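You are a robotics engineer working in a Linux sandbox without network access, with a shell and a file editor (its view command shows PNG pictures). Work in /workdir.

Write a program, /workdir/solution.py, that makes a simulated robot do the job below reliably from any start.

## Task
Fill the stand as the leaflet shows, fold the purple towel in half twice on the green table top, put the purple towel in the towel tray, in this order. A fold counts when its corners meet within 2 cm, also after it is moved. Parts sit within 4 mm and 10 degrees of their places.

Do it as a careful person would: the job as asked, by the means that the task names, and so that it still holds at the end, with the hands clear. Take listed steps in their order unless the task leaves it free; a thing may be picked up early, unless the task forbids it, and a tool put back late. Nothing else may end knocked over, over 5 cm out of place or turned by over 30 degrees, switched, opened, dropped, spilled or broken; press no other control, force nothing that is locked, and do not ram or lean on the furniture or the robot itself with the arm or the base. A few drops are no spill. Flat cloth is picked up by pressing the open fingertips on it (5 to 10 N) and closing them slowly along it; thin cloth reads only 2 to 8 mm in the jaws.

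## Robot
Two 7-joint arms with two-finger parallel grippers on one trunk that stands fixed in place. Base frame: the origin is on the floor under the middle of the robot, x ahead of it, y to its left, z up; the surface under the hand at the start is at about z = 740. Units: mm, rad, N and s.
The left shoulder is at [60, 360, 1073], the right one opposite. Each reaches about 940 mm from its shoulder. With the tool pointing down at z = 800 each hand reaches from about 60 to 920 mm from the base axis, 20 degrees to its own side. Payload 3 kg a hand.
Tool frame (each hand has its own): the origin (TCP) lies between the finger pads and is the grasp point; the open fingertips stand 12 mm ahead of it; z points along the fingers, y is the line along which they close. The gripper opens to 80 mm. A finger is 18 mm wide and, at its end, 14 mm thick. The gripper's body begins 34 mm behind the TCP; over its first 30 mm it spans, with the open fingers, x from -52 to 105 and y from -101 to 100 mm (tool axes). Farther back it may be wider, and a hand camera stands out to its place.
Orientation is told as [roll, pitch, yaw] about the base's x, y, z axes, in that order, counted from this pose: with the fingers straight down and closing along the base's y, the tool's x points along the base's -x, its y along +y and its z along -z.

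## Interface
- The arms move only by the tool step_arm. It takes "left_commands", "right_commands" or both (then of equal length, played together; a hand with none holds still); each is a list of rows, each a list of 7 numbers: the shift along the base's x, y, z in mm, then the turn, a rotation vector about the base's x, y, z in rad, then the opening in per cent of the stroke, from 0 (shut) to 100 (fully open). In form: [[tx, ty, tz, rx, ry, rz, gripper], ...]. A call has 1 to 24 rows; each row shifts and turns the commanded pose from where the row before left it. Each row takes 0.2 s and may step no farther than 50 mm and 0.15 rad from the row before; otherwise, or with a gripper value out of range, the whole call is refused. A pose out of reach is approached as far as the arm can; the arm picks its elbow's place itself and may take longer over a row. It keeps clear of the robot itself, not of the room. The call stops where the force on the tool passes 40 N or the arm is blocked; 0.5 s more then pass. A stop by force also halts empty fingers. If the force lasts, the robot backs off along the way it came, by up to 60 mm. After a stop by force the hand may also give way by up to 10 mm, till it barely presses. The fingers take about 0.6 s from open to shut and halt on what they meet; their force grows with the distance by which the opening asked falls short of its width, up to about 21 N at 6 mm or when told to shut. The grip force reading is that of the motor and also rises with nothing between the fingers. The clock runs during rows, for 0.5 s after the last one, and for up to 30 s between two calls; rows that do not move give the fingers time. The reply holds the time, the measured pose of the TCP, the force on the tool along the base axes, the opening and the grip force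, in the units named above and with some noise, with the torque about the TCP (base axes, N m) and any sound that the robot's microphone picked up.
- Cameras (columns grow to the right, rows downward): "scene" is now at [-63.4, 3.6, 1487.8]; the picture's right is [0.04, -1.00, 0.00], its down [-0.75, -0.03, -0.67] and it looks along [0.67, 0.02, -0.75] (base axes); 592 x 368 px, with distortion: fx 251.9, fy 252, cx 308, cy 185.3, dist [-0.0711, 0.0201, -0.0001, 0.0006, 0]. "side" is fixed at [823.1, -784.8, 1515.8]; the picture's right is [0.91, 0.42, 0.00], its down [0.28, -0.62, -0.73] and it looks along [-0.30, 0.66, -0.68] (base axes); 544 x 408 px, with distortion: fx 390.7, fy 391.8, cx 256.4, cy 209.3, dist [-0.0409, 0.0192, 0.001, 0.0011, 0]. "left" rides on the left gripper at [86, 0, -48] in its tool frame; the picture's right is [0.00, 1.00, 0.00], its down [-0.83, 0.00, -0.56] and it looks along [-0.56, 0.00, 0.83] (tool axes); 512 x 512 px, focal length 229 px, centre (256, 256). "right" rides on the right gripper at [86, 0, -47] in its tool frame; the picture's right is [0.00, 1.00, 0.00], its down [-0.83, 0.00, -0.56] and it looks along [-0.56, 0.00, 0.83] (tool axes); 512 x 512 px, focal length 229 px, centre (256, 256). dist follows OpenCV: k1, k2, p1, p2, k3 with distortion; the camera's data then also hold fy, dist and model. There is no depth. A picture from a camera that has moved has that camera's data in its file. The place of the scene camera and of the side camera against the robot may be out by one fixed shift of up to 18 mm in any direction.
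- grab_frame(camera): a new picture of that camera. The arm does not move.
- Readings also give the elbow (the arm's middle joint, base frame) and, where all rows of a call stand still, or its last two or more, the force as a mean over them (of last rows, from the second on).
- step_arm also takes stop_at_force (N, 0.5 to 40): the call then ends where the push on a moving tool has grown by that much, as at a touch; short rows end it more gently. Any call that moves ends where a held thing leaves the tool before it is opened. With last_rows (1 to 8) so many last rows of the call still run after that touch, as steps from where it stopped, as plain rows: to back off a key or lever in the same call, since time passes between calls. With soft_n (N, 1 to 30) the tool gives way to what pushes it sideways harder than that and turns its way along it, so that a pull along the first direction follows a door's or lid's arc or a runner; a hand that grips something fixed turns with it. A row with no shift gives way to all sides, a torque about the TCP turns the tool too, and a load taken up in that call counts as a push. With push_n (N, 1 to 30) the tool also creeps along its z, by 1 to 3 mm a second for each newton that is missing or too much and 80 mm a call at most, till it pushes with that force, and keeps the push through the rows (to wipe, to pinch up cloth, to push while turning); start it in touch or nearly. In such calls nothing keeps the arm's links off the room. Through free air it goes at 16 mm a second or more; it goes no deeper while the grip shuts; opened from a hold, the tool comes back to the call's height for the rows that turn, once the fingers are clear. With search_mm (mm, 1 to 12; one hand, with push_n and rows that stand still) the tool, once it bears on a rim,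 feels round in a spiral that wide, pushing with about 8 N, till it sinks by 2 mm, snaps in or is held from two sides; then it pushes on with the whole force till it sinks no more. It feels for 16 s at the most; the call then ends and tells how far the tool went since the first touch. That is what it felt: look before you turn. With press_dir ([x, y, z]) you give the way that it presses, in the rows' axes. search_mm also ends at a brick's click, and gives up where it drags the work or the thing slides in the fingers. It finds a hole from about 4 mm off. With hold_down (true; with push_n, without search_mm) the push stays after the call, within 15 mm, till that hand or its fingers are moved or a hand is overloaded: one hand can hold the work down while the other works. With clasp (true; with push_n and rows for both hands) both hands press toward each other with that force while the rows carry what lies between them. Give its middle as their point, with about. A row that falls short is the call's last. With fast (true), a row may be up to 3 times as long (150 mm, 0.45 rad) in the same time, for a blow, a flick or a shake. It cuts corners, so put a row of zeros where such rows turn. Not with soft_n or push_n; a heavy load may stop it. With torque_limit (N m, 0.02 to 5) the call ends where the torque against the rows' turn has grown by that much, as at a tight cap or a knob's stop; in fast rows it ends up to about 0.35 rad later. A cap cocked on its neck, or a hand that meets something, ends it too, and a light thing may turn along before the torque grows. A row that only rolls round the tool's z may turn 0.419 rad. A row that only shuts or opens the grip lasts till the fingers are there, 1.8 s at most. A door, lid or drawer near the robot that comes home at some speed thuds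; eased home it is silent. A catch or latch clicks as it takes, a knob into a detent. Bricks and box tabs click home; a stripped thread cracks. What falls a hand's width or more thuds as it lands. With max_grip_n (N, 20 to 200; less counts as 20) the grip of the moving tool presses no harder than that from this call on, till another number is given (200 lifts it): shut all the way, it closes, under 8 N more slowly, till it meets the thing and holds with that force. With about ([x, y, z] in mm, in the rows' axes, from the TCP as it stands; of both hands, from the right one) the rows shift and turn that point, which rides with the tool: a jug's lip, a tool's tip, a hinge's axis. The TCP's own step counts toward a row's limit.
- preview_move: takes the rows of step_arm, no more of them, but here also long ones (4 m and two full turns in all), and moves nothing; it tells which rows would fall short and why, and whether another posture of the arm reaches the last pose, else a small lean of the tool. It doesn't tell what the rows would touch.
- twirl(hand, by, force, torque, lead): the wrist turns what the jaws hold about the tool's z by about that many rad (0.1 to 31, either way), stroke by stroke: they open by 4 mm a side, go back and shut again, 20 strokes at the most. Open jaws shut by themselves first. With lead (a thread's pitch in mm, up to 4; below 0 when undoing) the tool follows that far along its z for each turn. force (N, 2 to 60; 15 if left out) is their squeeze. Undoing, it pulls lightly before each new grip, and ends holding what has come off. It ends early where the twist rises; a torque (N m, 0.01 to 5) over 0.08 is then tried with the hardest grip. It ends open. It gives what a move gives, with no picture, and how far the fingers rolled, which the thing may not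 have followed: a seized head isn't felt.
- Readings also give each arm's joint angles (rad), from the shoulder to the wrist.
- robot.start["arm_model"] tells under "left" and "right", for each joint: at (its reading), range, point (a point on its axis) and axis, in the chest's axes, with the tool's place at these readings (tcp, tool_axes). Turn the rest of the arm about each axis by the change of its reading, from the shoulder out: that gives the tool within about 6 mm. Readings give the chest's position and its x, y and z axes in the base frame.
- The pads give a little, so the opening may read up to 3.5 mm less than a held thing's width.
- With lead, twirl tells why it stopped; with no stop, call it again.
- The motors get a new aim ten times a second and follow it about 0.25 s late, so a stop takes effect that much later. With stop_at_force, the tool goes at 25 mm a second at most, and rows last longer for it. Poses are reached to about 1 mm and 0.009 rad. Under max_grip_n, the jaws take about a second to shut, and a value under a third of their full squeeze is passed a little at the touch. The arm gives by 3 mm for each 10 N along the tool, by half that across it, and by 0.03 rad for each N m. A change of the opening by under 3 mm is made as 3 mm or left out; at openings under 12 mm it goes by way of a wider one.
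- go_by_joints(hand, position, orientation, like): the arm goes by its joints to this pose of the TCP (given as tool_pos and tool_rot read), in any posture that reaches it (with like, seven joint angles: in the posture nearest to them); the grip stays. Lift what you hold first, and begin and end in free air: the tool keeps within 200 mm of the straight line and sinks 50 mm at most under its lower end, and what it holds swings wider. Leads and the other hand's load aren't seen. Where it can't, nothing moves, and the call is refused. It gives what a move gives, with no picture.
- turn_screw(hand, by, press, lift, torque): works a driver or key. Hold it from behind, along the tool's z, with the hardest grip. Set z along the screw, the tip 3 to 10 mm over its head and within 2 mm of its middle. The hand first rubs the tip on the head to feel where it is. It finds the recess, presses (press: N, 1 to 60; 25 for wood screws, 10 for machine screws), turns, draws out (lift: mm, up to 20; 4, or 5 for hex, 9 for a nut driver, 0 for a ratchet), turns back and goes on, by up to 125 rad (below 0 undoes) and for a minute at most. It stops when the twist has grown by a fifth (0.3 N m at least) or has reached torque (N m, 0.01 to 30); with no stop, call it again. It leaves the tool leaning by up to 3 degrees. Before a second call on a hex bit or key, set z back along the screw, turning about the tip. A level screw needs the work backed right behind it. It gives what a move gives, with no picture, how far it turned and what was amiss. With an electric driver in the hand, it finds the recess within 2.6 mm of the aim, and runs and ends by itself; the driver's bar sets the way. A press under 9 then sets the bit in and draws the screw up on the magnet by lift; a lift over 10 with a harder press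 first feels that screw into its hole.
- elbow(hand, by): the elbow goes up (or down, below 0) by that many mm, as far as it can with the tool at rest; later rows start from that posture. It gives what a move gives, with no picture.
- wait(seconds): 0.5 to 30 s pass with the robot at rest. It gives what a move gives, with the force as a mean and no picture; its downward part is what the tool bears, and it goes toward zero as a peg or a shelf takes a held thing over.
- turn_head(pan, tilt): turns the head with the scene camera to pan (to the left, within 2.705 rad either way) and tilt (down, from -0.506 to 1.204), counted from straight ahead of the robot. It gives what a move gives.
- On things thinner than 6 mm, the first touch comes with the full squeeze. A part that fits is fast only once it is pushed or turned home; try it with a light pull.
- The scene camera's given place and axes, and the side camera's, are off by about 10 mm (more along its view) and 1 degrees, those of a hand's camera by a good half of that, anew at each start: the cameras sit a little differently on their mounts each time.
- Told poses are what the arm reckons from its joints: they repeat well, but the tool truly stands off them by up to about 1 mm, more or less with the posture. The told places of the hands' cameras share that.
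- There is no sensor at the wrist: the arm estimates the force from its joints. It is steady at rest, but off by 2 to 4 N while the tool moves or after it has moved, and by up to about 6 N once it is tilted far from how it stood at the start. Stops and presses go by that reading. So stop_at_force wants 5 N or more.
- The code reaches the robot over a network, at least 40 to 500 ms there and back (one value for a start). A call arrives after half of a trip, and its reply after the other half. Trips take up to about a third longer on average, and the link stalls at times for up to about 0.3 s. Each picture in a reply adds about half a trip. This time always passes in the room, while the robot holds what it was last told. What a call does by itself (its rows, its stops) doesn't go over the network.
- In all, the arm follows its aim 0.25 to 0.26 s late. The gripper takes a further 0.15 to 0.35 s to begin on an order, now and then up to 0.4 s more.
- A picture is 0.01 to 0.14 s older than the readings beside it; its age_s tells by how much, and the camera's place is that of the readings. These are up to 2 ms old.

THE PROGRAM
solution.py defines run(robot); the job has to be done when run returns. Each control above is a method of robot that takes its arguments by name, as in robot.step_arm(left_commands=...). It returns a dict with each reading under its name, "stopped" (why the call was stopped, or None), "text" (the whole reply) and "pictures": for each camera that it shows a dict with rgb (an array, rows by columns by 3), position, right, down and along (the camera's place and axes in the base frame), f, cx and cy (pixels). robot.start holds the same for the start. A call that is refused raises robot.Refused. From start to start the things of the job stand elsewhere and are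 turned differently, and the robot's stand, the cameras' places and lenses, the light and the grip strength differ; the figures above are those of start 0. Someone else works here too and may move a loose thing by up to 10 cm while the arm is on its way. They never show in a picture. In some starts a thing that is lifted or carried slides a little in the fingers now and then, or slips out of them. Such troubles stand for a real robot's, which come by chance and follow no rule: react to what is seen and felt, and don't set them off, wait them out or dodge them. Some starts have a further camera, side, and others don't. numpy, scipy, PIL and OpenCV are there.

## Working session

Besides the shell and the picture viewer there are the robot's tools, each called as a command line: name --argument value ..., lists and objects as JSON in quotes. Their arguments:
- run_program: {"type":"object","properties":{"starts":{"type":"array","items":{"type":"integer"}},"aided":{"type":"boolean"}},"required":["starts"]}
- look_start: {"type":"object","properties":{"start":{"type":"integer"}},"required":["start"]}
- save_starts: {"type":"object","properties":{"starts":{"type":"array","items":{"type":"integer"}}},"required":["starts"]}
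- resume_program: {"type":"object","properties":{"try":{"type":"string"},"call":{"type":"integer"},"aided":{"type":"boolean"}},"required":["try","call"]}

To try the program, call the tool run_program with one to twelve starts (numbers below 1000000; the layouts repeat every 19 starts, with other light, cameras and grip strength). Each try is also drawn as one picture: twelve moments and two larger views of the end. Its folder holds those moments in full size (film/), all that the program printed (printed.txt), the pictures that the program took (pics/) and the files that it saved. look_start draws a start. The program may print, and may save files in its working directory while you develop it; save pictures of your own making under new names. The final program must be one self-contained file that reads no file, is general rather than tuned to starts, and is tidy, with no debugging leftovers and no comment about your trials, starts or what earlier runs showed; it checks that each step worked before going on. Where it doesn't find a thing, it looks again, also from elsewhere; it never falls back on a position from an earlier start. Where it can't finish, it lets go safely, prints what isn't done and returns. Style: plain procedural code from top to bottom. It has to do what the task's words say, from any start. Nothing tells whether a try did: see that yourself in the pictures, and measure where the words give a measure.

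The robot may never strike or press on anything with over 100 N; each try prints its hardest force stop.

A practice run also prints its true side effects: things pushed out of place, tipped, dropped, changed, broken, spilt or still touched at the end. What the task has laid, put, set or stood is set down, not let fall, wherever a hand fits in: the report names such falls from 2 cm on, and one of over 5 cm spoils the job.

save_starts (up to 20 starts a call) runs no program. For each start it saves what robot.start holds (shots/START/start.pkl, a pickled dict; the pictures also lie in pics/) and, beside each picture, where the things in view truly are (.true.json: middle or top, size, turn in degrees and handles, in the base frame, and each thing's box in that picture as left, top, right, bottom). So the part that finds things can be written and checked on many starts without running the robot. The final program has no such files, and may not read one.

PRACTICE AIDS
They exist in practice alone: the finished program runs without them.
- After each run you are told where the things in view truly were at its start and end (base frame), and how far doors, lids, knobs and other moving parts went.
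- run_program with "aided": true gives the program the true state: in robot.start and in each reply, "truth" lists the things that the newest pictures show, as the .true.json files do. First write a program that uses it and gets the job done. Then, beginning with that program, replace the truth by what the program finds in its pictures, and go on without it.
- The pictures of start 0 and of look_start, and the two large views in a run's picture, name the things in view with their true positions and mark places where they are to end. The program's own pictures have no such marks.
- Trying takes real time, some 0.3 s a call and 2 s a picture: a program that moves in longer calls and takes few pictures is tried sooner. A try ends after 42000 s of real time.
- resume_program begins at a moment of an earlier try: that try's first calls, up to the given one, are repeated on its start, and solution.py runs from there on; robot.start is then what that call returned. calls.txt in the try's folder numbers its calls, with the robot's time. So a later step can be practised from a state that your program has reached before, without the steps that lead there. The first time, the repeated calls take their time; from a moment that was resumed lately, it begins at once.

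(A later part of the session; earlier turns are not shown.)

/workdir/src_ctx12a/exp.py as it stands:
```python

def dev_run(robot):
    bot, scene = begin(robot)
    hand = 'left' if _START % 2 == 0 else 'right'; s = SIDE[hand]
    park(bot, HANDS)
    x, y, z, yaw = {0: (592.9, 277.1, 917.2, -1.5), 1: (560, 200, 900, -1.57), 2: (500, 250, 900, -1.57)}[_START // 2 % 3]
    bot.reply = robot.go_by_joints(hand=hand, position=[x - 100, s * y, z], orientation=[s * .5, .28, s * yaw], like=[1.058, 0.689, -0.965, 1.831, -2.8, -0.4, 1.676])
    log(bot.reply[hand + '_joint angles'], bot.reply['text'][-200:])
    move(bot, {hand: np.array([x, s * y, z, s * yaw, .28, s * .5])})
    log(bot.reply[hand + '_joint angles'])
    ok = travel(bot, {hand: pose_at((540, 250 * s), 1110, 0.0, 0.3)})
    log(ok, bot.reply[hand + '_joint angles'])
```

```bash
cd /workdir && cat src/p1_move.py src/p2_see.py
```

```text
"""Fill the guest stand, fold the purple towel twice and lay it in the towel tray.

Lengths are in mm and angles in rad, in the robot's base frame. A tool pose is
[x, y, z, yaw, pitch, roll]; the place of a thing on the table is [x, y, yaw].
"""
from itertools import permutations, product
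from types import SimpleNamespace

import cv2
import numpy as np
from scipy.ndimage import binary_dilation, binary_fill_holes, gaussian_filter1d, map_coordinates, minimum_filter1d
from scipy.optimize import least_squares
from scipy.spatial.distance import pdist
from scipy.spatial.transform import Rotation

TABLE = 740.0
HANDS = ("left", "right")
SIDE = {"left": 1, "right": -1}
OTHER = {"left": "right", "right": "left"}
TOOL_DOWN = np.diag([-1.0, 1.0, -1.0])
CAMERA_IN_TOOL = np.array([86.0, 0.0, -48.0])
STROKE = 80.0
TRAVEL = TABLE + 135
TIME_LIMIT = 2200.0


class Unfinished(Exception):
    """A step could not be done."""


# ---------------------------------------------------------------- geometry

def unit(vector):
    return vector / max(np.linalg.norm(vector), 1e-9)


def heading(angle):
    return np.array([np.cos(angle), np.sin(angle)])


def bearing(vector):
    return float(np.arctan2(vector[1], vector[0]))


def near_angle(angle, reference, period=2 * np.pi):
    """The angle, shifted by whole periods to lie nearest to the reference."""
    return reference + (angle - reference + period / 2) % period - period / 2


def turned(points, yaw):
    """Points (2-D or 3-D) turned about the vertical."""
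    points = np.array(points, float)
    cos, sin = np.cos(yaw), np.sin(yaw)
    points[..., :2] = points[..., :2] @ np.array([[cos, sin], [-sin, cos]])
    return points


def placed(points, place):
    """Points of a thing's own frame, in the base frame when it stands at the place."""
    points = turned(points, place[2])
    points[..., :2] += place[:2]
    return points


def at_height(points, z):
    points = np.asarray(points, float)
    return np.concatenate([points, np.full(points.shape[:-1] + (1,), z)], axis=-1)


def lattice(*axes):
    return np.stack(np.meshgrid(*axes, indexing="ij"), axis=-1).reshape(-1, len(axes)).astype(float)


def pose_at(xy, z, yaw, pitch=0.0, roll=0.0):
    return np.array([xy[0], xy[1], z, yaw, pitch, roll], float)


def raised(pose, by):
    return pose + np.array([0, 0, by, 0, 0, 0])


def shifted(pose, by):
    return pose + np.r_[by, 0, 0, 0, 0]


def at_level(pose, z):
    return raised(pose, z - pose[2])


def tool_axes(pose):
    return Rotation.from_euler("xyz", pose[[5, 4, 3]]).as_matrix() @ TOOL_DOWN


# ---------------------------------------------------------------- the arms

def shoulder(hand):
    return np.array([60.0, 360.0 * SIDE[hand], 1073.0])


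def middle_yaw(hand, xy):
    """The tool's yaw with the last joint in the middle of its range."""
    return bearing(xy[:2] - shoulder(hand)[:2]) - SIDE[hand] * np.pi / 4


def wrist_yaw(hand, xy, yaw):
    return near_angle(yaw, middle_yaw(hand, xy))


def reach_margin(hand, pose):
    """How far the wrist is from being stretched out or folded up; below 0 is out of reach."""
    along = tool_axes(pose)[:, 2]
    back = shoulder(hand) - (pose[:3] - 207 * along)
    distance = np.hypot(back @ along, np.linalg.norm(back - (back @ along) * along) - 88)
    return min(712 - distance, distance - 215)


def tool_pose(bot, hand):
    roll, pitch, yaw = bot.reply[hand + "_tool_rot"]
    last_joint = bot.reply[hand + "_joint angles"][6]
    position = np.array(bot.reply[hand + "_tool_pos"], float)
    expected = middle_yaw(hand, position) + SIDE[hand] * (last_joint + np.pi / 4)
    return np.r_[position, near_angle(yaw, expected), pitch, roll]


def finger_gap(bot, hand):
    return bot.reply[hand + "_finger_gap"]


def rows_along(start, poses, openings):
    """The rows of step_arm that lead from the start through the poses."""
    rows = []
    for pose, opening in zip(poses, openings):
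        turn = Rotation.from_matrix(tool_axes(pose) @ tool_axes(start).T).as_rotvec()
        rows.append([float(v) for v in (*(pose[:3] - start[:3]), *turn, 100 * opening / STROKE)])
        start = pose
    return rows


def send(bot, rows, **options):
    """Play each hand's rows; tells whether all of them ran."""
    count = len(next(iter(rows.values())))
    for hand in rows:
        bot.opening[hand] = rows[hand][-1][6] * STROKE / 100
    for first in range(0, count, 24):
        commands = {hand + "_commands": rows[hand][first:first + 24] for hand in rows}
        bot.reply = bot.robot.step_arm(**commands, **options)
        if bot.reply["stopped"] or "out of reach" in bot.reply["text"]:
            return False
    return True


def move(bot, ways, step=45.0, opening=None, **options):
    """Lead each hand in `ways` through its pose or poses, starting and ending gently."""
    ways = {hand: np.vstack([tool_pose(bot, hand), way]) for hand, way in ways.items()}
    legs = np.max([np.maximum(np.linalg.norm(np.diff(way[:, :3], axis=0), axis=1) / step,
                              np.linalg.norm(np.diff(way[:, 3:], axis=0), axis=1) / 0.125)
                   for way in ways.values()], axis=0)
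    marks = np.r_[0, np.cumsum(legs + 1e-6)]
    if marks[-1] > 2.1:
        speeds = np.r_[0.35, 0.7, np.ones(int(np.ceil(marks[-1] - 2.1))), 0.7, 0.35]
    else:
        speeds = np.ones(int(np.ceil(marks[-1])))
    times = np.cumsum(speeds) / speeds.sum() * marks[-1]
    rows = {}
    for hand, way in ways.items():
        poses = np.array([np.interp(times, marks, column) for column in way.T]).T
        gap = bot.opening[hand] if opening is None else opening
        rows[hand] = rows_along(way[0], poses, [gap] * len(poses))
    return send(bot, rows, **options)


def set_fingers(bot, hands, openings, shift=(0.0, 0.0), **options):
    """Give the fingers these openings row by row, while the hands shift by so much in each."""
    rows = [[*map(float, shift), 0.0, 0.0, 0.0, 0.0, 100 * float(opening) / STROKE] for opening in openings]
    return send(bot, {hand: rows for hand in hands}, **options)


def arrived(bot, hand, pose, within=4.0):
    now = tool_pose(bot, hand)
    return np.linalg.norm(now[:3] - pose[:3]) < within and np.abs(now[3:] - pose[3:]).max() < 0.05


def can_follow(bot, ways):
    """Asks the robot whether the hands can go through their poses from where they are."""
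    commands = {}
    for hand, way in ways.items():
        way = np.vstack([tool_pose(bot, hand), way])
        poses = [a + (b - a) * share for a, b in zip(way, way[1:]) for share in (0.34, 0.67, 1.0)]
        commands[hand + "_commands"] = rows_along(way[0], poses, [bot.opening[hand]] * len(poses))
    try:
        return "fall short" not in bot.robot.preview_move(**commands)["text"]
    except bot.robot.Refused:
        return False


def rest_pose(hand):
    return pose_at((360, 540 * SIDE[hand]), 1090, 0.0)


def unwind_wrist(bot, hand):
    """If the wrist has turned over, draw the empty hand back into free air and bring it into its first posture."""
    if bot.reply[hand + "_joint angles"][5] < -0.3 or abs(bot.reply[hand + "_joint angles"][4]) > 2.5:
        now = tool_pose(bot, hand)
        move(bot, {hand: np.r_[min(now[0], 400), now[1], max(now[2], TABLE + 190), now[3:]]})
        bot.reply = bot.robot.go_by_joints(hand=hand, position=rest_pose(hand)[:3].tolist(), orientation=[0.0] * 3,
                                           like=list(bot.robot.start[hand + "_joint angles"]))


def travel(bot, goals, level=TRAVEL, opening=None):
    """Take empty hands up, across and down to their goals; a hand in the other's way goes first."""
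    for hand in goals if len(goals) == 2 else ():
        if SIDE[hand] * (tool_pose(bot, hand)[1] - goals[OTHER[hand]][1]) < 200:
            travel(bot, {hand: at_level(goals[hand], max(goals[hand][2], level))}, level, opening)
    ways = {}
    for hand, goal in goals.items():
        now = tool_pose(bot, hand)
        ways[hand] = [at_level(now, max(now[2], level)), at_level(goal, max(goal[2], level)), goal]
    move(bot, ways, opening=opening)
    for hand, goal in goals.items():
        if not arrived(bot, hand, goal):
            unwind_wrist(bot, hand)
            move(bot, {hand: ways[hand][1:]})
    return all(arrived(bot, hand, goal) for hand, goal in goals.items())


def park(bot, hands):
    """Take empty hands out of the way."""
    goals = {hand: rest_pose(hand) for hand in hands if not arrived(bot, hand, rest_pose(hand))}
    if goals:
        travel(bot, goals)


# ---------------------------------------------------------------- pictures

# A pixel's tone is log(red / green), log(blue / green) and log(green), counted from the table's.
GREEN, WHITE, WOOD, PINK, PURPLE, ORANGE, YELLOW, BLUE, GREY = (1 << bit for bit in range(9))
PALETTE = {GREEN: (0.0, 0.0), WHITE: (0.17, 0.07), WOOD: (0.38, -0.30), PINK: (0.45, 0.15),
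           PURPLE: (0.45, 0.48), ORANGE: (0.74, -0.64), YELLOW: (0.29, -0.90), BLUE: (-0.32, 0.48)}
ANY = 511
# Mixes of red, green and blue that grow across an edge.
BRIGHTER, DARKER, LESS_RED, LESS_PALE = (0.6, 0.4, 0.0), (-0.7, -0.3, 0.0), (-1.0, 1.0, 0.0), (0.0, -0.5, -0.5)


def table_tone(bot, view, tone):
    """The table's tone in this view. A camera's first view tells it by the greenest pixels ahead of the robot."""
    if view.hand not in bot.table_tone:
        ahead = tone[inside(table_points(view), np.array([650, 0, 0]), 230, 550) & (tone[..., 2] > 3.8)]
        bot.table_tone[view.hand] = np.median(ahead[ahead[:, 0] < np.percentile(ahead[:, 0], 50)], axis=0)
    sparse, found = tone[::4, ::4].reshape(-1, 3), bot.table_tone[view.hand]
    for _ in range(2):
        alike = sparse[np.all(np.abs(sparse - found) < (0.08, 0.1, 1.0), axis=1)]
        found = np.median(alike, axis=0) if len(alike) > 600 else found
    return found


def read_picture(bot, hand, picture):
    rgb = cv2.GaussianBlur(np.asarray(picture["rgb"], np.float32), (0, 0), 0.7)
    pose, half_gap = tool_pose(bot, hand), finger_gap(bot, hand) / 2
    own_outline = np.array([(12, half_gap, 15), (-10, half_gap - 3, 12), (25, 0, -34)]) @ tool_axes(pose).T + pose[:3]
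    view = SimpleNamespace(hand=hand, rgb=rgb, own_outline=own_outline, focal=float(picture["f"]),
                           centre=np.array([picture["cx"], picture["cy"]], float) - 0.5,
                           told_origin=np.array(picture["position"], float),
                           told_axes=np.array([picture[k] for k in ("right", "down", "along")], float))
    correct_view(view, bot.mount_error[hand])
    red, green, blue = np.log(rgb + 6).transpose(2, 0, 1)
    tone = np.dstack([red - green, blue - green, green])
    view.tone = tone - table_tone(bot, view, tone)
    distances = [(view.tone[..., 0] - a) ** 2 + (view.tone[..., 1] - b) ** 2 for a, b in PALETTE.values()]
    view.colour = np.array(list(PALETTE), np.uint16)[np.argmin(distances, axis=0)]
    view.colour[(view.colour == WHITE) & (view.tone[..., 2] < -0.35)] = GREY
    return view


def correct_view(view, error):
    """Apply the mount error of the camera: a shift in mm and a turn in mrad, in its own axes."""
    view.origin = view.told_origin + error[:3] @ view.told_axes
    view.axes = Rotation.from_rotvec(error[3:] / 1000).as_matrix() @ view.told_axes
    return view


def look(bot, hand):
    return read_picture(bot, hand, bot.robot.grab_frame(camera=hand)["pictures"][hand])


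def project(view, points):
    local = (points - view.origin) @ view.axes.T
    return view.focal * local[..., :2] / np.maximum(local[..., 2:], 1e-3) + view.centre


def in_sight(view, pixels):
    """Which pixels lie in the picture, clear of the hand's own fingers and body."""
    fingertip, pad, body = project(view, view.own_outline)
    aside = np.abs(pixels[..., 0] - view.centre[0])
    last_row = np.where(aside < pad[0] - view.centre[0] - abs(body[0] - view.centre[0]),
                        min(body[1], 2 * view.centre[1] - 1), fingertip[1] - 4)
    return (aside < view.centre[0] - 1) & (pixels[..., 1] >= 1) & (pixels[..., 1] <= last_row)


def colours_at(view, points):
    """The colour seen toward each point; 0 where the point is not in sight."""
    pixels = project(view, points)
    seen = in_sight(view, pixels)
    index = np.where(seen[..., None], pixels + 0.5, 0).astype(int)
    return view.colour[index[..., 1], index[..., 0]] * seen


def sample(view, layer, points):
    """A layer of the view toward the points; not a number where they are out of sight."""
    pixels = project(view, points)
    values = map_coordinates(layer, [pixels[..., 1], pixels[..., 0]], order=1, mode="nearest")
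    return np.where(in_sight(view, pixels), values, np.nan)


def table_points(view, z=TABLE):
    """For each pixel, the x and y at which its ray comes down to this height."""
    rows, columns = np.indices(view.rgb.shape[:2])
    rays = at_height((np.dstack([columns, rows]) - view.centre) / view.focal, 1.0) @ view.axes
    return view.origin[:2] + rays[..., :2] * (z - view.origin[2]) / np.minimum(rays[..., 2:], -1e-3)


def viewpoint(target, yaw, pitch, distance, right=0.0, down=-0.2):
    """The tool pose whose camera has the target at this distance and place in the picture."""
    pose = pose_at((0, 0), 0, yaw, pitch)
    ray = unit(np.array([-0.56 - 0.83 * down, right, 0.83 - 0.56 * down]))
    pose[:3] = target - tool_axes(pose) @ (CAMERA_IN_TOOL + distance * ray)
    return pose


# ---------------------------------------------------------------- shapes of the things

def circle(radius, z, count, centre=(0, 0)):
    """Points of a level circle and their outward normals."""
    normals = at_height(heading(np.arange(count) * 2 * np.pi / count).T, 0)
    return at_height(centre, TABLE + z) + radius * normals, normals


def rectangle(x0, x1, y0, y1, z, count, sides=range(4)):
    """Points on the sides of a level rectangle and their outward normals."""
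    corners = np.array([(x1, y0), (x1, y1), (x0, y1), (x0, y0), (x1, y0)], float)
    shares = np.linspace(0.12, 0.88, count)[:, None]
    points = [corners[i] + shares * (corners[i + 1] - corners[i]) for i in sides]
    normals = [np.tile(heading(i * np.pi / 2), (count, 1)) for i in sides]
    return at_height(np.vstack(points), TABLE + z), at_height(np.vstack(normals), 0)


def facing_up(points):
    points = np.atleast_2d(np.array(points, float))
    return points, np.tile([0.0, 0.0, 1.0], (len(points), 1))


def surface(patches, turns=0.0):
    """A thing's look: points, normals and the colours they may show, and the turns to try."""
    return SimpleNamespace(points=np.vstack([p for (p, _), _ in patches]),
                           normals=np.vstack([n for (_, n), _ in patches]),
                           colours=np.concatenate([[c] * len(p) for (p, _), c in patches]).astype(np.uint16),
                           turns=np.atleast_1d(turns))


def outline(inner=(), outer=()):
    """A thing's edges: points, normals and the mix that grows outward across each.

    An outer edge counts only where the wall under it is hidden.
    """
    pieces = [*inner, *outer]
    points = np.vstack([p for (p, _), _ in pieces])
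    return SimpleNamespace(points=points, normals=np.vstack([n for (_, n), _ in pieces]),
                           mixes=np.vstack([[mix] * len(p) for (p, _), mix in pieces]),
                           inner=np.arange(len(points)) < sum(len(p) for (p, _), _ in inner))


def column(radius, height):
    """Points all over an upright cylinder."""
    return np.vstack([circle(radius, z, int(radius) + 4)[0] for z in np.arange(height, 0, -14)])


ALL_ROUND = np.arange(-np.pi, np.pi, np.pi / 24)
HALF_ROUND = ALL_ROUND[12:36]
STAND_TOP = TABLE + 22
STAND_FLOOR = TABLE + 6
BEAKER_HOLE = (0.0, 63.5)
BOTTLE_HOLES = {ORANGE: (-43.0, -6.5), BLUE: (0.0, -6.5), YELLOW: (43.0, -6.5)}
SOAP_DISH = (0.0, -65.3)

STAND = SimpleNamespace(
    name="stand",
    look=surface([(facing_up(lattice([0, -56, -28, 28, 56], [22, 30], [STAND_TOP])), WOOD),
                  (facing_up(lattice([-56, -38, 38, 56], [50, 70, 90], [STAND_TOP])), WOOD),
                  (facing_up(lattice([-56, -20, 20, 56], [-55, -72, -90], [STAND_FLOOR])), WOOD | PINK),
                  (facing_up(circle(5, 17, 8, BOTTLE_HOLES[BLUE])[0]), BLUE | GREY | WHITE),
                  (facing_up(rectangle(-76, 76, -109, 109, 12, 7)[0]), ANY - WOOD)], ALL_ROUND),
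    edges=outline(inner=[(circle(25.7, 22, 36, BEAKER_HOLE), BRIGHTER),
                         *((circle(14.4, 22, 20, hole), BRIGHTER) for hole in BOTTLE_HOLES.values()),
                         (rectangle(-34.4, 34.4, -88.8, -41.7, 14, 8), BRIGHTER)],
                  outer=[(rectangle(-64, 64, -34, 97.5, 22, 16, range(3)), LESS_RED)]),
    hull=np.vstack([lattice(np.linspace(-64, 64, 12), np.linspace(-34, 98, 12), [STAND_TOP]),
                    rectangle(-38, 38, -92, -38, 14, 9)[0], rectangle(-64, 64, -98, -34, 6, 12)[0]]))

TRAY_FLOOR = TABLE + 4
TRAY = SimpleNamespace(
    name="tray",
    look=surface([(facing_up(lattice([0, -60, 60], [0, -100, 100], [TRAY_FLOOR])), WHITE | GREY | PURPLE),
                  (facing_up(rectangle(-100, 100, -140, 140, 15, 8)[0]), WHITE | GREY),
                  (facing_up(rectangle(-122, 122, -162, 162, 15, 8)[0]), GREEN | PURPLE)], HALF_ROUND),
    edges=outline(outer=[(rectangle(-110, 110, -150, 150, 25, 30), DARKER)]),
    hull=np.vstack([rectangle(-110, 110, -150, 150, 25, 20)[0], lattice([-108, 108], [-148, 148], [TABLE + 25])]))


def on_leaflet(across, up):
    """Points of the leaning leaflet, from the middle of its lower edge."""
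    spots = lattice(across, up)
    return np.c_[0.47 * spots[:, 1], spots[:, 0], TABLE + 0.88 * spots[:, 1]]


LEAFLET = SimpleNamespace(
    name="leaflet",
    look=surface([(facing_up(on_leaflet(np.linspace(-200, 200, 20), [7])), WHITE),
                  (facing_up(on_leaflet([-202, 202], [20, 40, 70, 100, 140, 180, 230, 280])), WHITE),
                  (facing_up(lattice([-8], np.linspace(-200, 200, 20), [TABLE])), GREEN),
                  (facing_up(lattice([0, 5, 10], [-220, 220], [TABLE])), GREEN)], np.linspace(-0.5, 0.5, 11)),
    hull=np.vstack([on_leaflet(np.linspace(-212, 212, 29), np.linspace(0, 302, 21)),
                    lattice(np.linspace(0, 195, 14), [-212, 212], [TABLE + 5])]))


def make_stance(look, edges, hull, grip_height, holds, tipping=None, tight_holds=()):
    """One way in which a part can rest.

    A hold is the hand's turn against the part, its offset and the width between the fingers. Tipping turns
    the part toward its first stance: the hand's lean before and after, and its height then.
    """
    return SimpleNamespace(look=look, edges=edges, hull=hull, height=hull[:, 2].max() - TABLE, grip_height=grip_height,
                           holds=holds, tipping=tipping, tight_holds=tight_holds)


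def round_part(name, hint, upright, lying, edges, hull, width, grip_height, seat):
    """A part that stands on a round foot. When it lies, its top points along its x."""
    height, radius = hull[:, 2].max() - TABLE, width / 2
    laid_hull = np.c_[hull[:, 2] - TABLE - height / 2, hull[:, 1], TABLE + radius - hull[:, 0]]
    return SimpleNamespace(name=name, hint=hint, seat=seat, stances=[
        make_stance(upright, edges, hull, grip_height, [(0.0, 0.0, width)]),
        make_stance(lying, None, laid_hull, radius + 3.5,
                    [(np.pi, height / 2 - grip_height, width), *((turn, 0.0, width) for turn in (0.0, np.pi))],
                    (-0.35, np.pi / 2 - 0.35, grip_height), [(turn, 0.0, height) for turn in (np.pi / 2, -np.pi / 2)])])


def bottle(name, colour):
    cap = np.vstack([[0, 0, TABLE + 76], circle(5.5, 76, 8)[0]])
    hint = surface([(facing_up(circle(10, z, 6)[0]), colour) for z in (6, 13, 52)])
    upright = surface([(facing_up(cap), WHITE), (facing_up(circle(12, 56, 12)[0]), colour),
                       (circle(13.3, 8, 12), colour), (circle(13.3, 34, 8), WHITE | GREY),
                       (facing_up(circle(17, 76, 8)[0]), ANY - WHITE)])
    lying = surface([(facing_up(lattice([-6, 4, -14, 28, 35], [0, -5, 5], [TABLE + 23])), WHITE | GREY),
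                     (facing_up(lattice([-35, -28, -22, 14, 18], [0, -8, 8], [TABLE + 24])), colour),
                     (facing_up(rectangle(-43, 43, -18, 18, 13, 4)[0]), ANY - colour - WHITE)], ALL_ROUND)
    return round_part(name, hint, upright, lying, outline(outer=[(circle(9, 76, 28), LESS_PALE)]),
                      np.vstack([column(13.5, 60), circle(9, 76, 12)[0]]), 27.0, 50.0, BOTTLE_HOLES[colour])


def beaker():
    hint = surface([(facing_up(circle(radius, 35, 10)[0]), WHITE | GREY) for radius in (14, 21)])
    upright = surface([(facing_up(circle(24.2, 75, 20)[0]), WHITE), (facing_up(circle(9, 75, 8)[0]), GREY | GREEN),
                       (facing_up(circle(15, 75, 8)[0]), GREY | WHITE), (circle(25, 40, 8), WHITE | GREY),
                       (facing_up(circle(33, 75, 16)[0]), GREEN | GREY | PURPLE | WOOD)])
    lying = surface([(facing_up(lattice([0, -17, 17, -34, 34], [0, -15, 15], [TABLE + 46])), WHITE),
                     (facing_up(rectangle(-42, 42, -30, 30, 35, 5)[0]), GREEN | PURPLE | WOOD)], HALF_ROUND)
    edges = outline(inner=[(circle(22.8, 75, 36), BRIGHTER)], outer=[(circle(26.2, 75, 36), DARKER)])
    return round_part("beaker", hint, upright, lying, edges, column(25.7, 75), 51.0, 56.0, BEAKER_HOLE)


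def soap_stance(length, width, height, tipping=None):
    x, y = length / 2, width / 2
    look = surface([(facing_up(lattice([0, 5 - x, x - 5], [0, 5 - y, y - 5], [TABLE + height])), PINK),
                    (facing_up(rectangle(4 - x, x - 4, 4 - y, y - 4, height, 4)[0]), PINK),
                    (facing_up(rectangle(-x - 7, x + 7, -y - 7, y + 7, height - 11, 4)[0]), ANY - PINK)], HALF_ROUND)
    holds = [(turn, offset, length) for offset in (0.0, -7.0) for turn in (np.pi / 2, -np.pi / 2)]
    return make_stance(look, outline(outer=[(rectangle(-x, x, -y, y, height - 4, 12), LESS_RED)]),
                       lattice(np.linspace(-x, x, 7), np.linspace(-y, y, 5), [TABLE + height]), max(23.0, height - 14),
                       holds + [(0.0, 0.0, width), (np.pi, 0.0, width)], tipping)


def soap():
    return SimpleNamespace(name="soap", hint=surface([(facing_up(circle(14, 20, 12)[0]), PINK)]), seat=SOAP_DISH,
                           stances=[soap_stance(64, 42, 22), soap_stance(64, 22, 42, (-0.25, 0.8, 23.0))])


def leaflet_parts():
    """The parts, in the order of the leaflet's steps."""
    return [beaker(), bottle("shampoo", ORANGE), bottle("bath foam", BLUE), bottle("lotion", YELLOW), soap()]


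# ---------------------------------------------------------------- finding things

def likeness(views, shape, spots, yaw, lift=0.0):
    """For each spot, the share of the shape's points in sight that show their colour there."""
    normals = turned(shape.normals, yaw)
    points = turned(shape.points, yaw)[None] + at_height(spots, lift)[:, None]
    hits, seen = np.zeros(len(spots)), np.zeros(len(spots))
    for view in views:
        colours = colours_at(view, points)
        colours[np.einsum("spk,pk->sp", view.origin - points, normals) <= 0] = 0
        hits += np.count_nonzero(colours & shape.colours, axis=1)
        seen += np.count_nonzero(colours, axis=1)
    return hits / np.maximum(seen, 0.6 * len(shape.points))


def find(views, shape, spots, spacing, lift=0.0):
    """The place among the spots where the shape fits the views best, and its likeness."""
    if len(shape.turns) > 1:
        middles = at_height(spots, shape.points[0, 2] + lift)
        spots = spots[np.any([colours_at(view, middles) > GREEN for view in views], axis=0)]
    if not len(spots):
        return np.zeros(3), 0.0
    scores = np.array([likeness(views, shape, spots, yaw, lift) for yaw in shape.turns])
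    turn, spot = np.unravel_index(scores.argmax(), scores.shape)
    steps = np.linspace(-1.5, 1.5, 9)
    turns = shape.turns[turn] + (steps * 0.09 if len(shape.turns) > 1 else np.zeros(1))
    spots = spots[spot] + lattice(steps * spacing, steps * spacing)
    scores = np.array([likeness(views, shape, spots, yaw, lift) for yaw in turns])
    turn, spot = np.nonzero(scores >= scores.max() - 0.02)
    return np.r_[spots[spot].mean(axis=0), turns[turn].mean()], scores.max()


def spots_round(xy, reach, spacing):
    steps = np.arange(-reach, reach + 1, spacing)
    return np.asarray(xy[:2]) + lattice(steps, steps)


def trace_edges(view, edges, place, reach, lift=0.0):
    """Where the edges show in the view: which were found, their pixels and normals there."""
    points = placed(edges.points, place) + [0, 0, lift]
    normals = turned(edges.normals, place[2])
    pixels = project(view, points)
    along = project(view, points + np.cross(normals, [0, 0, 1])) - pixels
    across = along[:, ::-1] * [-1, 1] / np.linalg.norm(along, axis=1, keepdims=True)
    across *= np.sign(np.sum((project(view, points + normals) - pixels) * across, axis=1, keepdims=True))
    offsets = np.arange(-reach - 1, reach + 1.01, 0.5)
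    probes = pixels[:, None] + across[:, None] * offsets[:, None]
    values = sum(map_coordinates(view.rgb[..., k], [probes[..., 1], probes[..., 0]], order=1, mode="nearest")
                 * edges.mixes[:, k:k + 1] for k in range(3))
    slope = values[:, 2:] - values[:, :-2]
    peak = np.argmax(slope[:, 1:-1], axis=1) + 1
    before, best, after = (slope[np.arange(len(peak)), peak + k] for k in (-1, 0, 1))
    shift = offsets[peak + 1] + np.clip((before - after) / np.minimum(before - 2 * best + after, -1e-6), -2, 2) / 4
    wall_hidden = np.sum((view.origin - points) * normals, axis=1) < 0
    found = (best > 3) & in_sight(view, pixels) & (edges.inner | wall_hidden)
    return found, (pixels + across * shift[:, None])[found], across[found]


def edge_errors(view, edges, place, lift, traced):
    found, pixels, across = traced
    return np.sum((project(view, placed(edges.points[found], place) + [0, 0, lift]) - pixels) * across, axis=1)


def fit_edges(view, edges, place, lift=0.0, loose_height=False):
    """The place refined on the edges in the view, the height shift, and the share of edges that agree."""
    guess = np.r_[place, lift]
    stiffness = np.array([0.01, 0.01, 0.5, 0.02 if loose_height else 100.0])
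    for reach in (9, 6, 3, 2):
        traced = trace_edges(view, edges, guess[:3], reach, guess[3])
        if traced[0].sum() < 12:
            return place, lift, 0.0
        start = np.r_[guess[:3], lift]
        guess = least_squares(lambda v: np.r_[edge_errors(view, edges, v[:3], v[3], traced), (v - start) * stiffness],
                              guess, loss="cauchy", f_scale=reach / 5, x_scale=[1, 1, 0.01, 1]).x
    agree = np.abs(edge_errors(view, edges, guess[:3], guess[3], traced)) < 0.85
    return guess[:3], guess[3], agree.sum() / len(edges.points)


def calibrate(bot, views, thing):
    """Find how a hand's camera truly sits, from its views of a thing; tells whether that worked."""
    def errors(values):
        misses = [edge_errors(correct_view(view, values[4:]), thing.edges, values[:3], values[3], edges)
                  for view, edges in traced]
        return np.concatenate(misses + [values[4:] * (0.06, 0.06, 0.02, 0.03, 0.03, 0.03), values[3:4]])

    values = np.r_[thing.place, np.zeros(7)]
    for lifts, reach in (((0, -10, 10, -20, 20), 32), ((0,), 8)):
        traced = []
        for view in views:
            rough = [(*find([view], thing.look, spots_round(values, reach, 8), 6, lift), lift) for lift in lifts]
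            place, _, lift = max(rough, key=lambda found: found[1])
            place, lift, agree = fit_edges(view, thing.edges, place, lift, loose_height=True)
            place[2] = near_angle(place[2], thing.place[2], np.pi)
            if agree > 0.3:
                traced.append((view, trace_edges(view, thing.edges, place, 2, lift)))
        if len(traced) < 4:
            return False
        values = least_squares(errors, values, loss="soft_l1", f_scale=0.5).x
        values = least_squares(errors, values, loss="cauchy", f_scale=0.4).x
        views = [correct_view(view, values[4:]) for view in views]
    if np.median(np.abs(errors(values))) > 0.35:
        return False
    thing.place, bot.mount_error[views[0].hand] = values[:3], values[4:]
    return True
```

```bash
cd /workdir && cat src/dev.py src/state.py src/exp.py; cat build.sh; cat fe.py; cat lg.sh; cat tw.py
```

```text
# ======== dev tail
import os as _os, time as _time, pickle as _pickle, traceback as _tb, functools as _ft
np.set_printoptions(precision=2, suppress=True, linewidth=200)
_D = dict(t0=_time.time(), t=0.0, pics=[], truth={}, depth=0, n=0)
_TRY, _START = (int(v) for v in _os.path.basename(_os.getcwd()).split('_start')) if '_start' in _os.getcwd() else (0, 0)
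def log(*a):
    with open("log.txt", "a") as f: print(f"[{_D['n']}] {_D['t']:.0f}/{_time.time()-_D['t0']:.0f}", "  " * _D['depth'], *a, file=f)
def _truth(r):
    for x in r.get('truth') or []:
        if 'centre' in x or x['name'] not in _D['truth']: _D['truth'][x['name']] = x
class _Proxy:
    def __init__(s, r): s._r = r; s.start = r.start; s.Refused = r.Refused; _truth(r.start); _D['t'] = r.start['t']
    def __getattr__(s, name):
        def call(**k):
            _D['n'] += 1
            if _D['t'] > globals().get('_CAP', 1e9): raise RuntimeError('time cap')
            try: r = getattr(s._r, name)(**k)
            except s._r.Refused as e:
                log('REFUSED', name, str(e)[:200]); raise
            _truth(r); _D['t'] = r.get('t', _D['t'])
            if name == 'grab_frame':
                _D['pics'].append(dict(hand=k['camera'], pic=r['pictures'][k['camera']], truth=r.get('truth'), n=_D['n'], gap=_D.get('gap', {}).get(k['camera'], 80),
                                       reply={a:b for a,b in _D['bot'].reply.items() if a not in ('pictures','truth','arm_model')}, mount=_D['bot'].mount_error.get(k['camera']) if 'bot' in _D else None))
                log('pic', len(_D['pics']) - 1, k['camera'])
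            elif name == 'preview_move':
                if 'short' in r['text']: log('preview', r['text'][:220])
            else:
                _D['gap'] = {h: r[h + '_finger_gap'] for h in HANDS}
                hs = [h for h in HANDS if h + '_commands' in k or k.get('hand') == h]
                extra = {a: b for a, b in k.items() if 'commands' not in a and name == 'step_arm'}
                log('.', name if name != 'step_arm' else len(k[hs[0] + '_commands']), extra or '', *[f"{h[0]} {r[h+'_tool_pos']} {np.array(r[h+'_tool_rot'])[::-1]} F{r[h+'_contact_force']} g{r[h+'_finger_gap']}" for h in hs], ('STOP ' + r['stopped'][:150]) if r.get('stopped') else '',
                    *['NOTE ' + l[:260] for l in r['text'].split('\n') if l and not r.get('stopped') and not l.startswith(('t:', 'left_', 'right_', 'chest', 'head', 'left joints', 'right joints'))])
            return r
        return call
def _short(v):
    if isinstance(v, SimpleNamespace):
        if hasattr(v, 'name'): return v.name
        if hasattr(v, 'robot') or hasattr(v, 'parts') or hasattr(v, 'rgb') or hasattr(v, 'points') or hasattr(v, 'cloth'): return ''
        return '{' + ' '.join(f'{a}={_short(b)}' for a, b in vars(v).items()) + '}'
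    if isinstance(v, np.ndarray): return str(v) if v.size <= 12 else f'<{v.shape}>'
    if isinstance(v, (list, tuple)): return '(' + ' '.join(_short(x) for x in v[:6]) + ')'
    if isinstance(v, dict): return '{' + ' '.join(f'{a}:{_short(b)}' for a, b in v.items()) + '}'
    if isinstance(v, float): return f'{v:.2f}'
    return str(v)
def _trace(*names):
    for name in names:
        if name not in globals(): continue
        def wrap(f, name=name):
            def g(*a, **k):
                log('>', name, *[_short(x) for x in a]); _D['depth'] += 1
                try: r = f(*a, **k)
                finally: _D['depth'] -= 1
                log('<', name, _short(r)); return r
            return g
        globals()[name] = wrap(globals()[name])
def _result(*names):
    for name in names:
        if name not in globals(): continue
        def wrap(f, name=name):
            def g(*a, **k):
                t = _time.process_time(); r = f(*a, **k); log('=', name, _short(r), f'{_time.process_time()-t:.1f}s'); return r
            return g
        globals()[name] = wrap(globals()[name])
_NAMES = {'stand': 'guest stand', 'tray': 'towel tray', 'beaker': 'guest beaker', 'shampoo': 'small shampoo bottle', 'bath foam': 'small bath foam bottle', 'lotion': 'small lotion bottle', 'soap': 'guest soap'}
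def _check(name, things):
    f = globals()[name]
    def g(*a, **k):
        r = f(*a, **k)
        for th in things(*a):
            t = _D['truth'].get(_NAMES.get(th.name))
            if t and th.place is not None: log('   err', th.name, th.place[:2] - t['centre'][:2], round(float(np.degrees(near_angle(th.place[2] - np.radians(t['yaw']), 0, np.pi))), 1), 'z', t['foot_top_z'], 'tilt', t['tilt'])
        return r
    globals()[name] = g
_check('look_round', lambda b, s: [s.stand, s.tray, *s.parts]); _check('inspect_part', lambda b, s, p, *a: [p]); _check('measure_stand', lambda b, s, p: [s.stand])
def _towel():
    t = _D['truth'].get('purple towel')
    if t: log('   TOWEL', [[int(v) for v in c] for c in t['own_corners']], 'open', t['lies_open'], 'top', t['top_z'])
_shape = towel_shape
def towel_shape(*a, **k):
    r = _shape(*a, **k); _towel()
    if r:
        log('   seen', round(r.area), [(c.tip.round().astype(int).tolist(), round(float(c.angle), 1), round(float(c.flaw), 1)) for c in r.corners])
        log('   rect', r.place, r.size, round(float(raggedness(r)), 1))
    return r
_trace('spread_towel', 'pinch', 'take_hold', 'lay_between_hands', 'take_corner', 'take_trailing_tip', 'lay_by_edge', 'lay_by_diagonal', 'trail', 'release', 'fold_lengthwise', 'fold_crosswise', 'carry_to_tray', 'lay_layers', 'give_up_hold')
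_result('folds_shown', 'lies_in_tray', 'sits_in_stand', 'choose_mat', 'plan_edges', 'edge_share', 'note_place')
_trace('look_round', 'seat_part', 'pick_part', 'insert_part', 'set_down', 'inspect_part', 'find_mouth', 'found_on_stand')
_result('find', 'fit_edges', 'calibrate', 'choose_move', 'find_table')
_begin = begin
def begin(robot):
    bot, scene = _begin(robot); _D['bot'], _D['scene'] = bot, scene; return bot, scene
_run = run
def run(robot):
    try: (globals().get('dev_run') or _run)(_Proxy(robot))
    except Exception as e: log(_tb.format_exc()); print(repr(e) if 'time cap' in str(e) else _tb.format_exc()[-600:])
    finally:
        log('mount', _D['bot'].mount_error if 'bot' in _D else '')
        _pickle.dump(_D['pics'], open('pics.pkl', 'wb'))

_STATE = {
    50: dict(mount={'left': [-4.44, -0.64, 2.94, 3.73, 0.82, -5.92], 'right': [4.15, 2.61, -8.47, 3.32, 3.02, -0.21]}, stand=[561.0, 299.0, -1.3788101090755203], tray=[561.0, -456.0, -1.53588974175501], leaflet=[836.0584806061668, 100.3503516834401, -0.03490658503988664], top=[715.0, -150.0]),
    45: dict(mount={'left': [-0.81, -0.2, 7.53, 5.92, 2.69, -2.3], 'right': [-2.34, 2.57, 3.79, 2.05, -8.8, 19.6]}, stand=[486.0, 325.0, -3.0892327760299634], tray=[498.0, -409.0, -1.2042771838760873], leaflet=[730.0, 183.0, 0.0], top=[615.0, -100.0]),
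    39: dict(mount={'left': [1.22, -0.47, -7.66, -1.05, -2.53, -2.02], 'right': [3.88, -1.68, -9.45, -0.7, -7.01, -4.3]}, stand=[527.0, 441.0, -1.9896753472735358], tray=[429.0, -271.0, -1.9722220547535925], leaflet=[709.3653089831924, 346.6330486962248, 0.08726646259971638], top=[565.0, 0.0]),
}
def restore(robot):
    bot, scene = begin(robot); S = _STATE[_START]
    bot.mount_error = {h: np.array(v) for h, v in S['mount'].items()}
    bot.opening = {h: (0.0 if finger_gap(bot, h) < 25 else finger_gap(bot, h)) for h in HANDS}
    scene.stand.place, scene.tray.place, scene.leaflet.place = (np.array(S[k], float) for k in ('stand', 'tray', 'leaflet'))
    c = np.array(S['top']); scene.table = np.array([c - [360, 690], c + [360, 690]])
    for p in scene.parts: p.place, p.seated, p.lift = seat_of(scene, p), True, 6.
    return bot, scene

_CAP = 1150
def _true_local(corner, sides):
    t = _D['truth'].get('purple towel'); C = np.array(t['own_corners'], float); C = C[np.argsort(-C[:, 2], kind='stable')]
    return f"{((C[:, :2] - corner) @ sides.T).round().astype(int).tolist()} z {(C[:, 2] - TABLE).astype(int).tolist()} MAX {pdist(C[:, :2]).max():.1f}"
_result('top_tip', 'outer_tips', 'felt_height')
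_cm, _ot, _ld = corners_meet, outer_tips, look_down
def outer_tips(*a):
    _D['tips'] = _ot(*a); return _D['tips']
def look_down(bot, scene, hand, target, yaws):
    v = _ld(bot, scene, hand, target, yaws)
    if hand == 'right':
        if v: _D['pics'][-1].update(tag='aslant' if len(yaws) == 5 else 'above', **_D['cinfo'])
        else: log('   NO SHOT', len(yaws))
    return v
def corners_meet(bot, scene, packet):
    sides = loose_sides(scene, packet); corner = packet.place[:2] + (packet.size / 2 - 4) @ sides; intray = lies_in_tray(scene, packet)
    _D['cinfo'] = dict(corner=corner, sides=sides, intray=intray); _D['tips'] = np.zeros((3, 2))
    log('   CHECK', int(intray), _true_local(corner, sides))
    r = _cm(bot, scene, packet); log('   VERDICT', r)
    inward = -heading(np.pi / 3) @ sides
    hs = [felt_height(bot, scene, corner + _D['tips'][1] @ sides + d * inward, bearing(inward)) for d in ((23, 11, 5) if r else (110, 23, 17, 11, 5))] if intray else []
    move(bot, {'right': at_level(tool_pose(bot, 'right'), TRAVEL)}, opening=STROKE)
    look(bot, 'right'); log('   AFTER', np.array(hs), _true_local(corner, sides))
    t = _D['truth'].get('towel tray'); log('   TRAY', t and (t.get('centre'), t.get('yaw')))
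    return True
_fas = fold_and_stow
def fold_and_stow(bot, scene):
    _fas(bot, scene); log('DONE ONCE')
    if _D['t'] < 740: _fas(bot, scene); log('DONE TWICE')
#!/bin/sh
cd /workdir; cat src/p[0-9]*.py "$@" > solution.py; python3 -c "import ast;ast.parse(open('solution.py').read())" && python3 -c "import solution" && wc -l solution.py
# fe.py run starts : true corners round the folds, in the frame of the seen rectangle
import sys,re,numpy as np
from scipy.spatial.distance import pdist
run=sys.argv[1]
for i in sys.argv[2].split(','):
    stage=None; C=None; hang=[]; pose=''
    for l in open(f'runs/{run}_start{i}/log.txt'):
        m=re.match(r'\[(\d+)\] (\d+)/\d+\s+(.*)',l)
        if not m: continue
        n,t,s=m.groups(); s=re.sub(r'\s+',' ',s)
        if re.match('> (fold_l|fold_c|carry)',s): stage=s.split()[1][:6]; hang=[]; gaps=[]; n0=n; stops=''
        if stage and s.startswith('. '):
            g=re.findall(r' g([\d.]+)',s); gaps+=['/'.join(g)] if g and float(g[-1])<25 else []
            if 'left the tool' in s: stops+=' LEFT'
        if s.startswith('TOWEL'):
            C=np.array(eval(s[6:s.index(']]')+2]),float); hang.append(C)
        if s.startswith('rect') and stage:
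            v=[float(x) for x in re.findall(r'-?\d+\.?\d*(?:e[-+]\d+)?',s)]; a=v[2]; R=np.array([[np.cos(a),-np.sin(a)],[np.sin(a),np.cos(a)]])
            L=(C[:,:2]-v[:2])@R; o=np.argsort(-C[:,2],kind='stable')
            if stage=='fold_l':
                out=''
                for sg in (-1,1):
                    k=[j for j in o if L[j,1]*sg>0]
                    out+=f" {k} d={(np.abs(L[k[0]])-np.abs(L[k[-1]])).round().astype(int).tolist()}" if k else ' ?'
            else:
                A=L*np.sign(L.mean(axis=0)); out=f" order {o.tolist()} along {A[o,1].round().astype(int).tolist()} across {A[o,0].round().astype(int).tolist()} z {(C[o,2]-740).astype(int).tolist()} MAX {pdist(C[:,:2]).max():.0f}"
            print(f"{i} [{n0}] {stage} {v[3]:.0f}x{v[4]:.0f} r{v[5]:.0f} g{gaps[0] if gaps else ''}>{gaps[-1] if gaps else ''}{stops}".replace('np.int64',''),out.replace('np.int64','').replace('(','').replace(')',''))
            stage=None
#!/bin/sh
# lg.sh run start pattern-from [n]
f=runs/$1_start$2/log.txt
awk -v p="$3" 'index($0,p){on=1} on' $f | sed -e 's/  */ /g' -e 's/stopped in row \([0-9]*\) ([a-z ]*): /r\1 /' -e "s/'//g" | cut -c1-${5:-170} | head -${4:-60}
# tw.py run start [first last]: top views of the towel at each see_towel
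from off import *
import re
run,i=sys.argv[1],int(sys.argv[2]); a,b=(int(sys.argv[3]),int(sys.argv[4])) if len(sys.argv)>4 else (0,12)
P=runpics(i,run); L=open(f'runs/{run}_start{i}/log.txt').read().split('\n')
bot,scene=true_scene(i%19); ims=[]; last=[]
for l in L:
    m=re.search(r' pic (\d+) ',l)
    if m: last.append(int(m.group(1)))
    if "TOWEL" in l and len(last)<2: last=[]
    elif "TOWEL" in l:
        C=np.array(eval(l[l.index('[['):l.index(']]')+2])); V=views_of(bot,[P[k] for k in last[-2:]]); c=C[:,:2].mean(0); res=1.5
        parts=[]
        for k,v in zip(last[-2:],V):
            u,w=np.meshgrid(np.arange(440),np.arange(300)); X=np.dstack([c[0]-(w-150)*res,c[1]-(u-220)*res,u*0+744.])
            px=project(v,X).astype(np.float32); im=cv2.remap(P[k]['pic']['rgb'],px,None,cv2.INTER_LINEAR); parts.append((im,in_sight(v,px),X))
        use=(parts[0][1]&((X[...,1]>C[:,1].mean())|~parts[1][1]))[...,None]; im=np.where(use,parts[0][0],parts[1][0]).copy()
        im=np.clip(im*1.25,0,255).astype(np.uint8)
        to=lambda p:(int(220-(p[1]-c[1])/res),int(150-(p[0]-c[0])/res))
        for k,p in enumerate(C): cv2.circle(im,to(p),2,(255,255,0),-1); cv2.putText(im,str(k),to(p),0,.5,(255,255,0))
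        cv2.putText(im,l.split()[0],(4,14),0,.5,(255,255,255)); ims.append(im); last=[]
    m=re.search(r'> pinch +\{(.*)\}',l)
    if m and ims:
        for g in re.findall(r'\[([^\]]*)\]',m.group(1)):
            p=np.array(g.split(),float); d=heading(p[3]+np.pi/2)*23
            cv2.line(ims[-1],to(p[:2]-d),to(p[:2]+d),(255,0,0),2)
tile(ims[a:b],3,'v/a.png')
```

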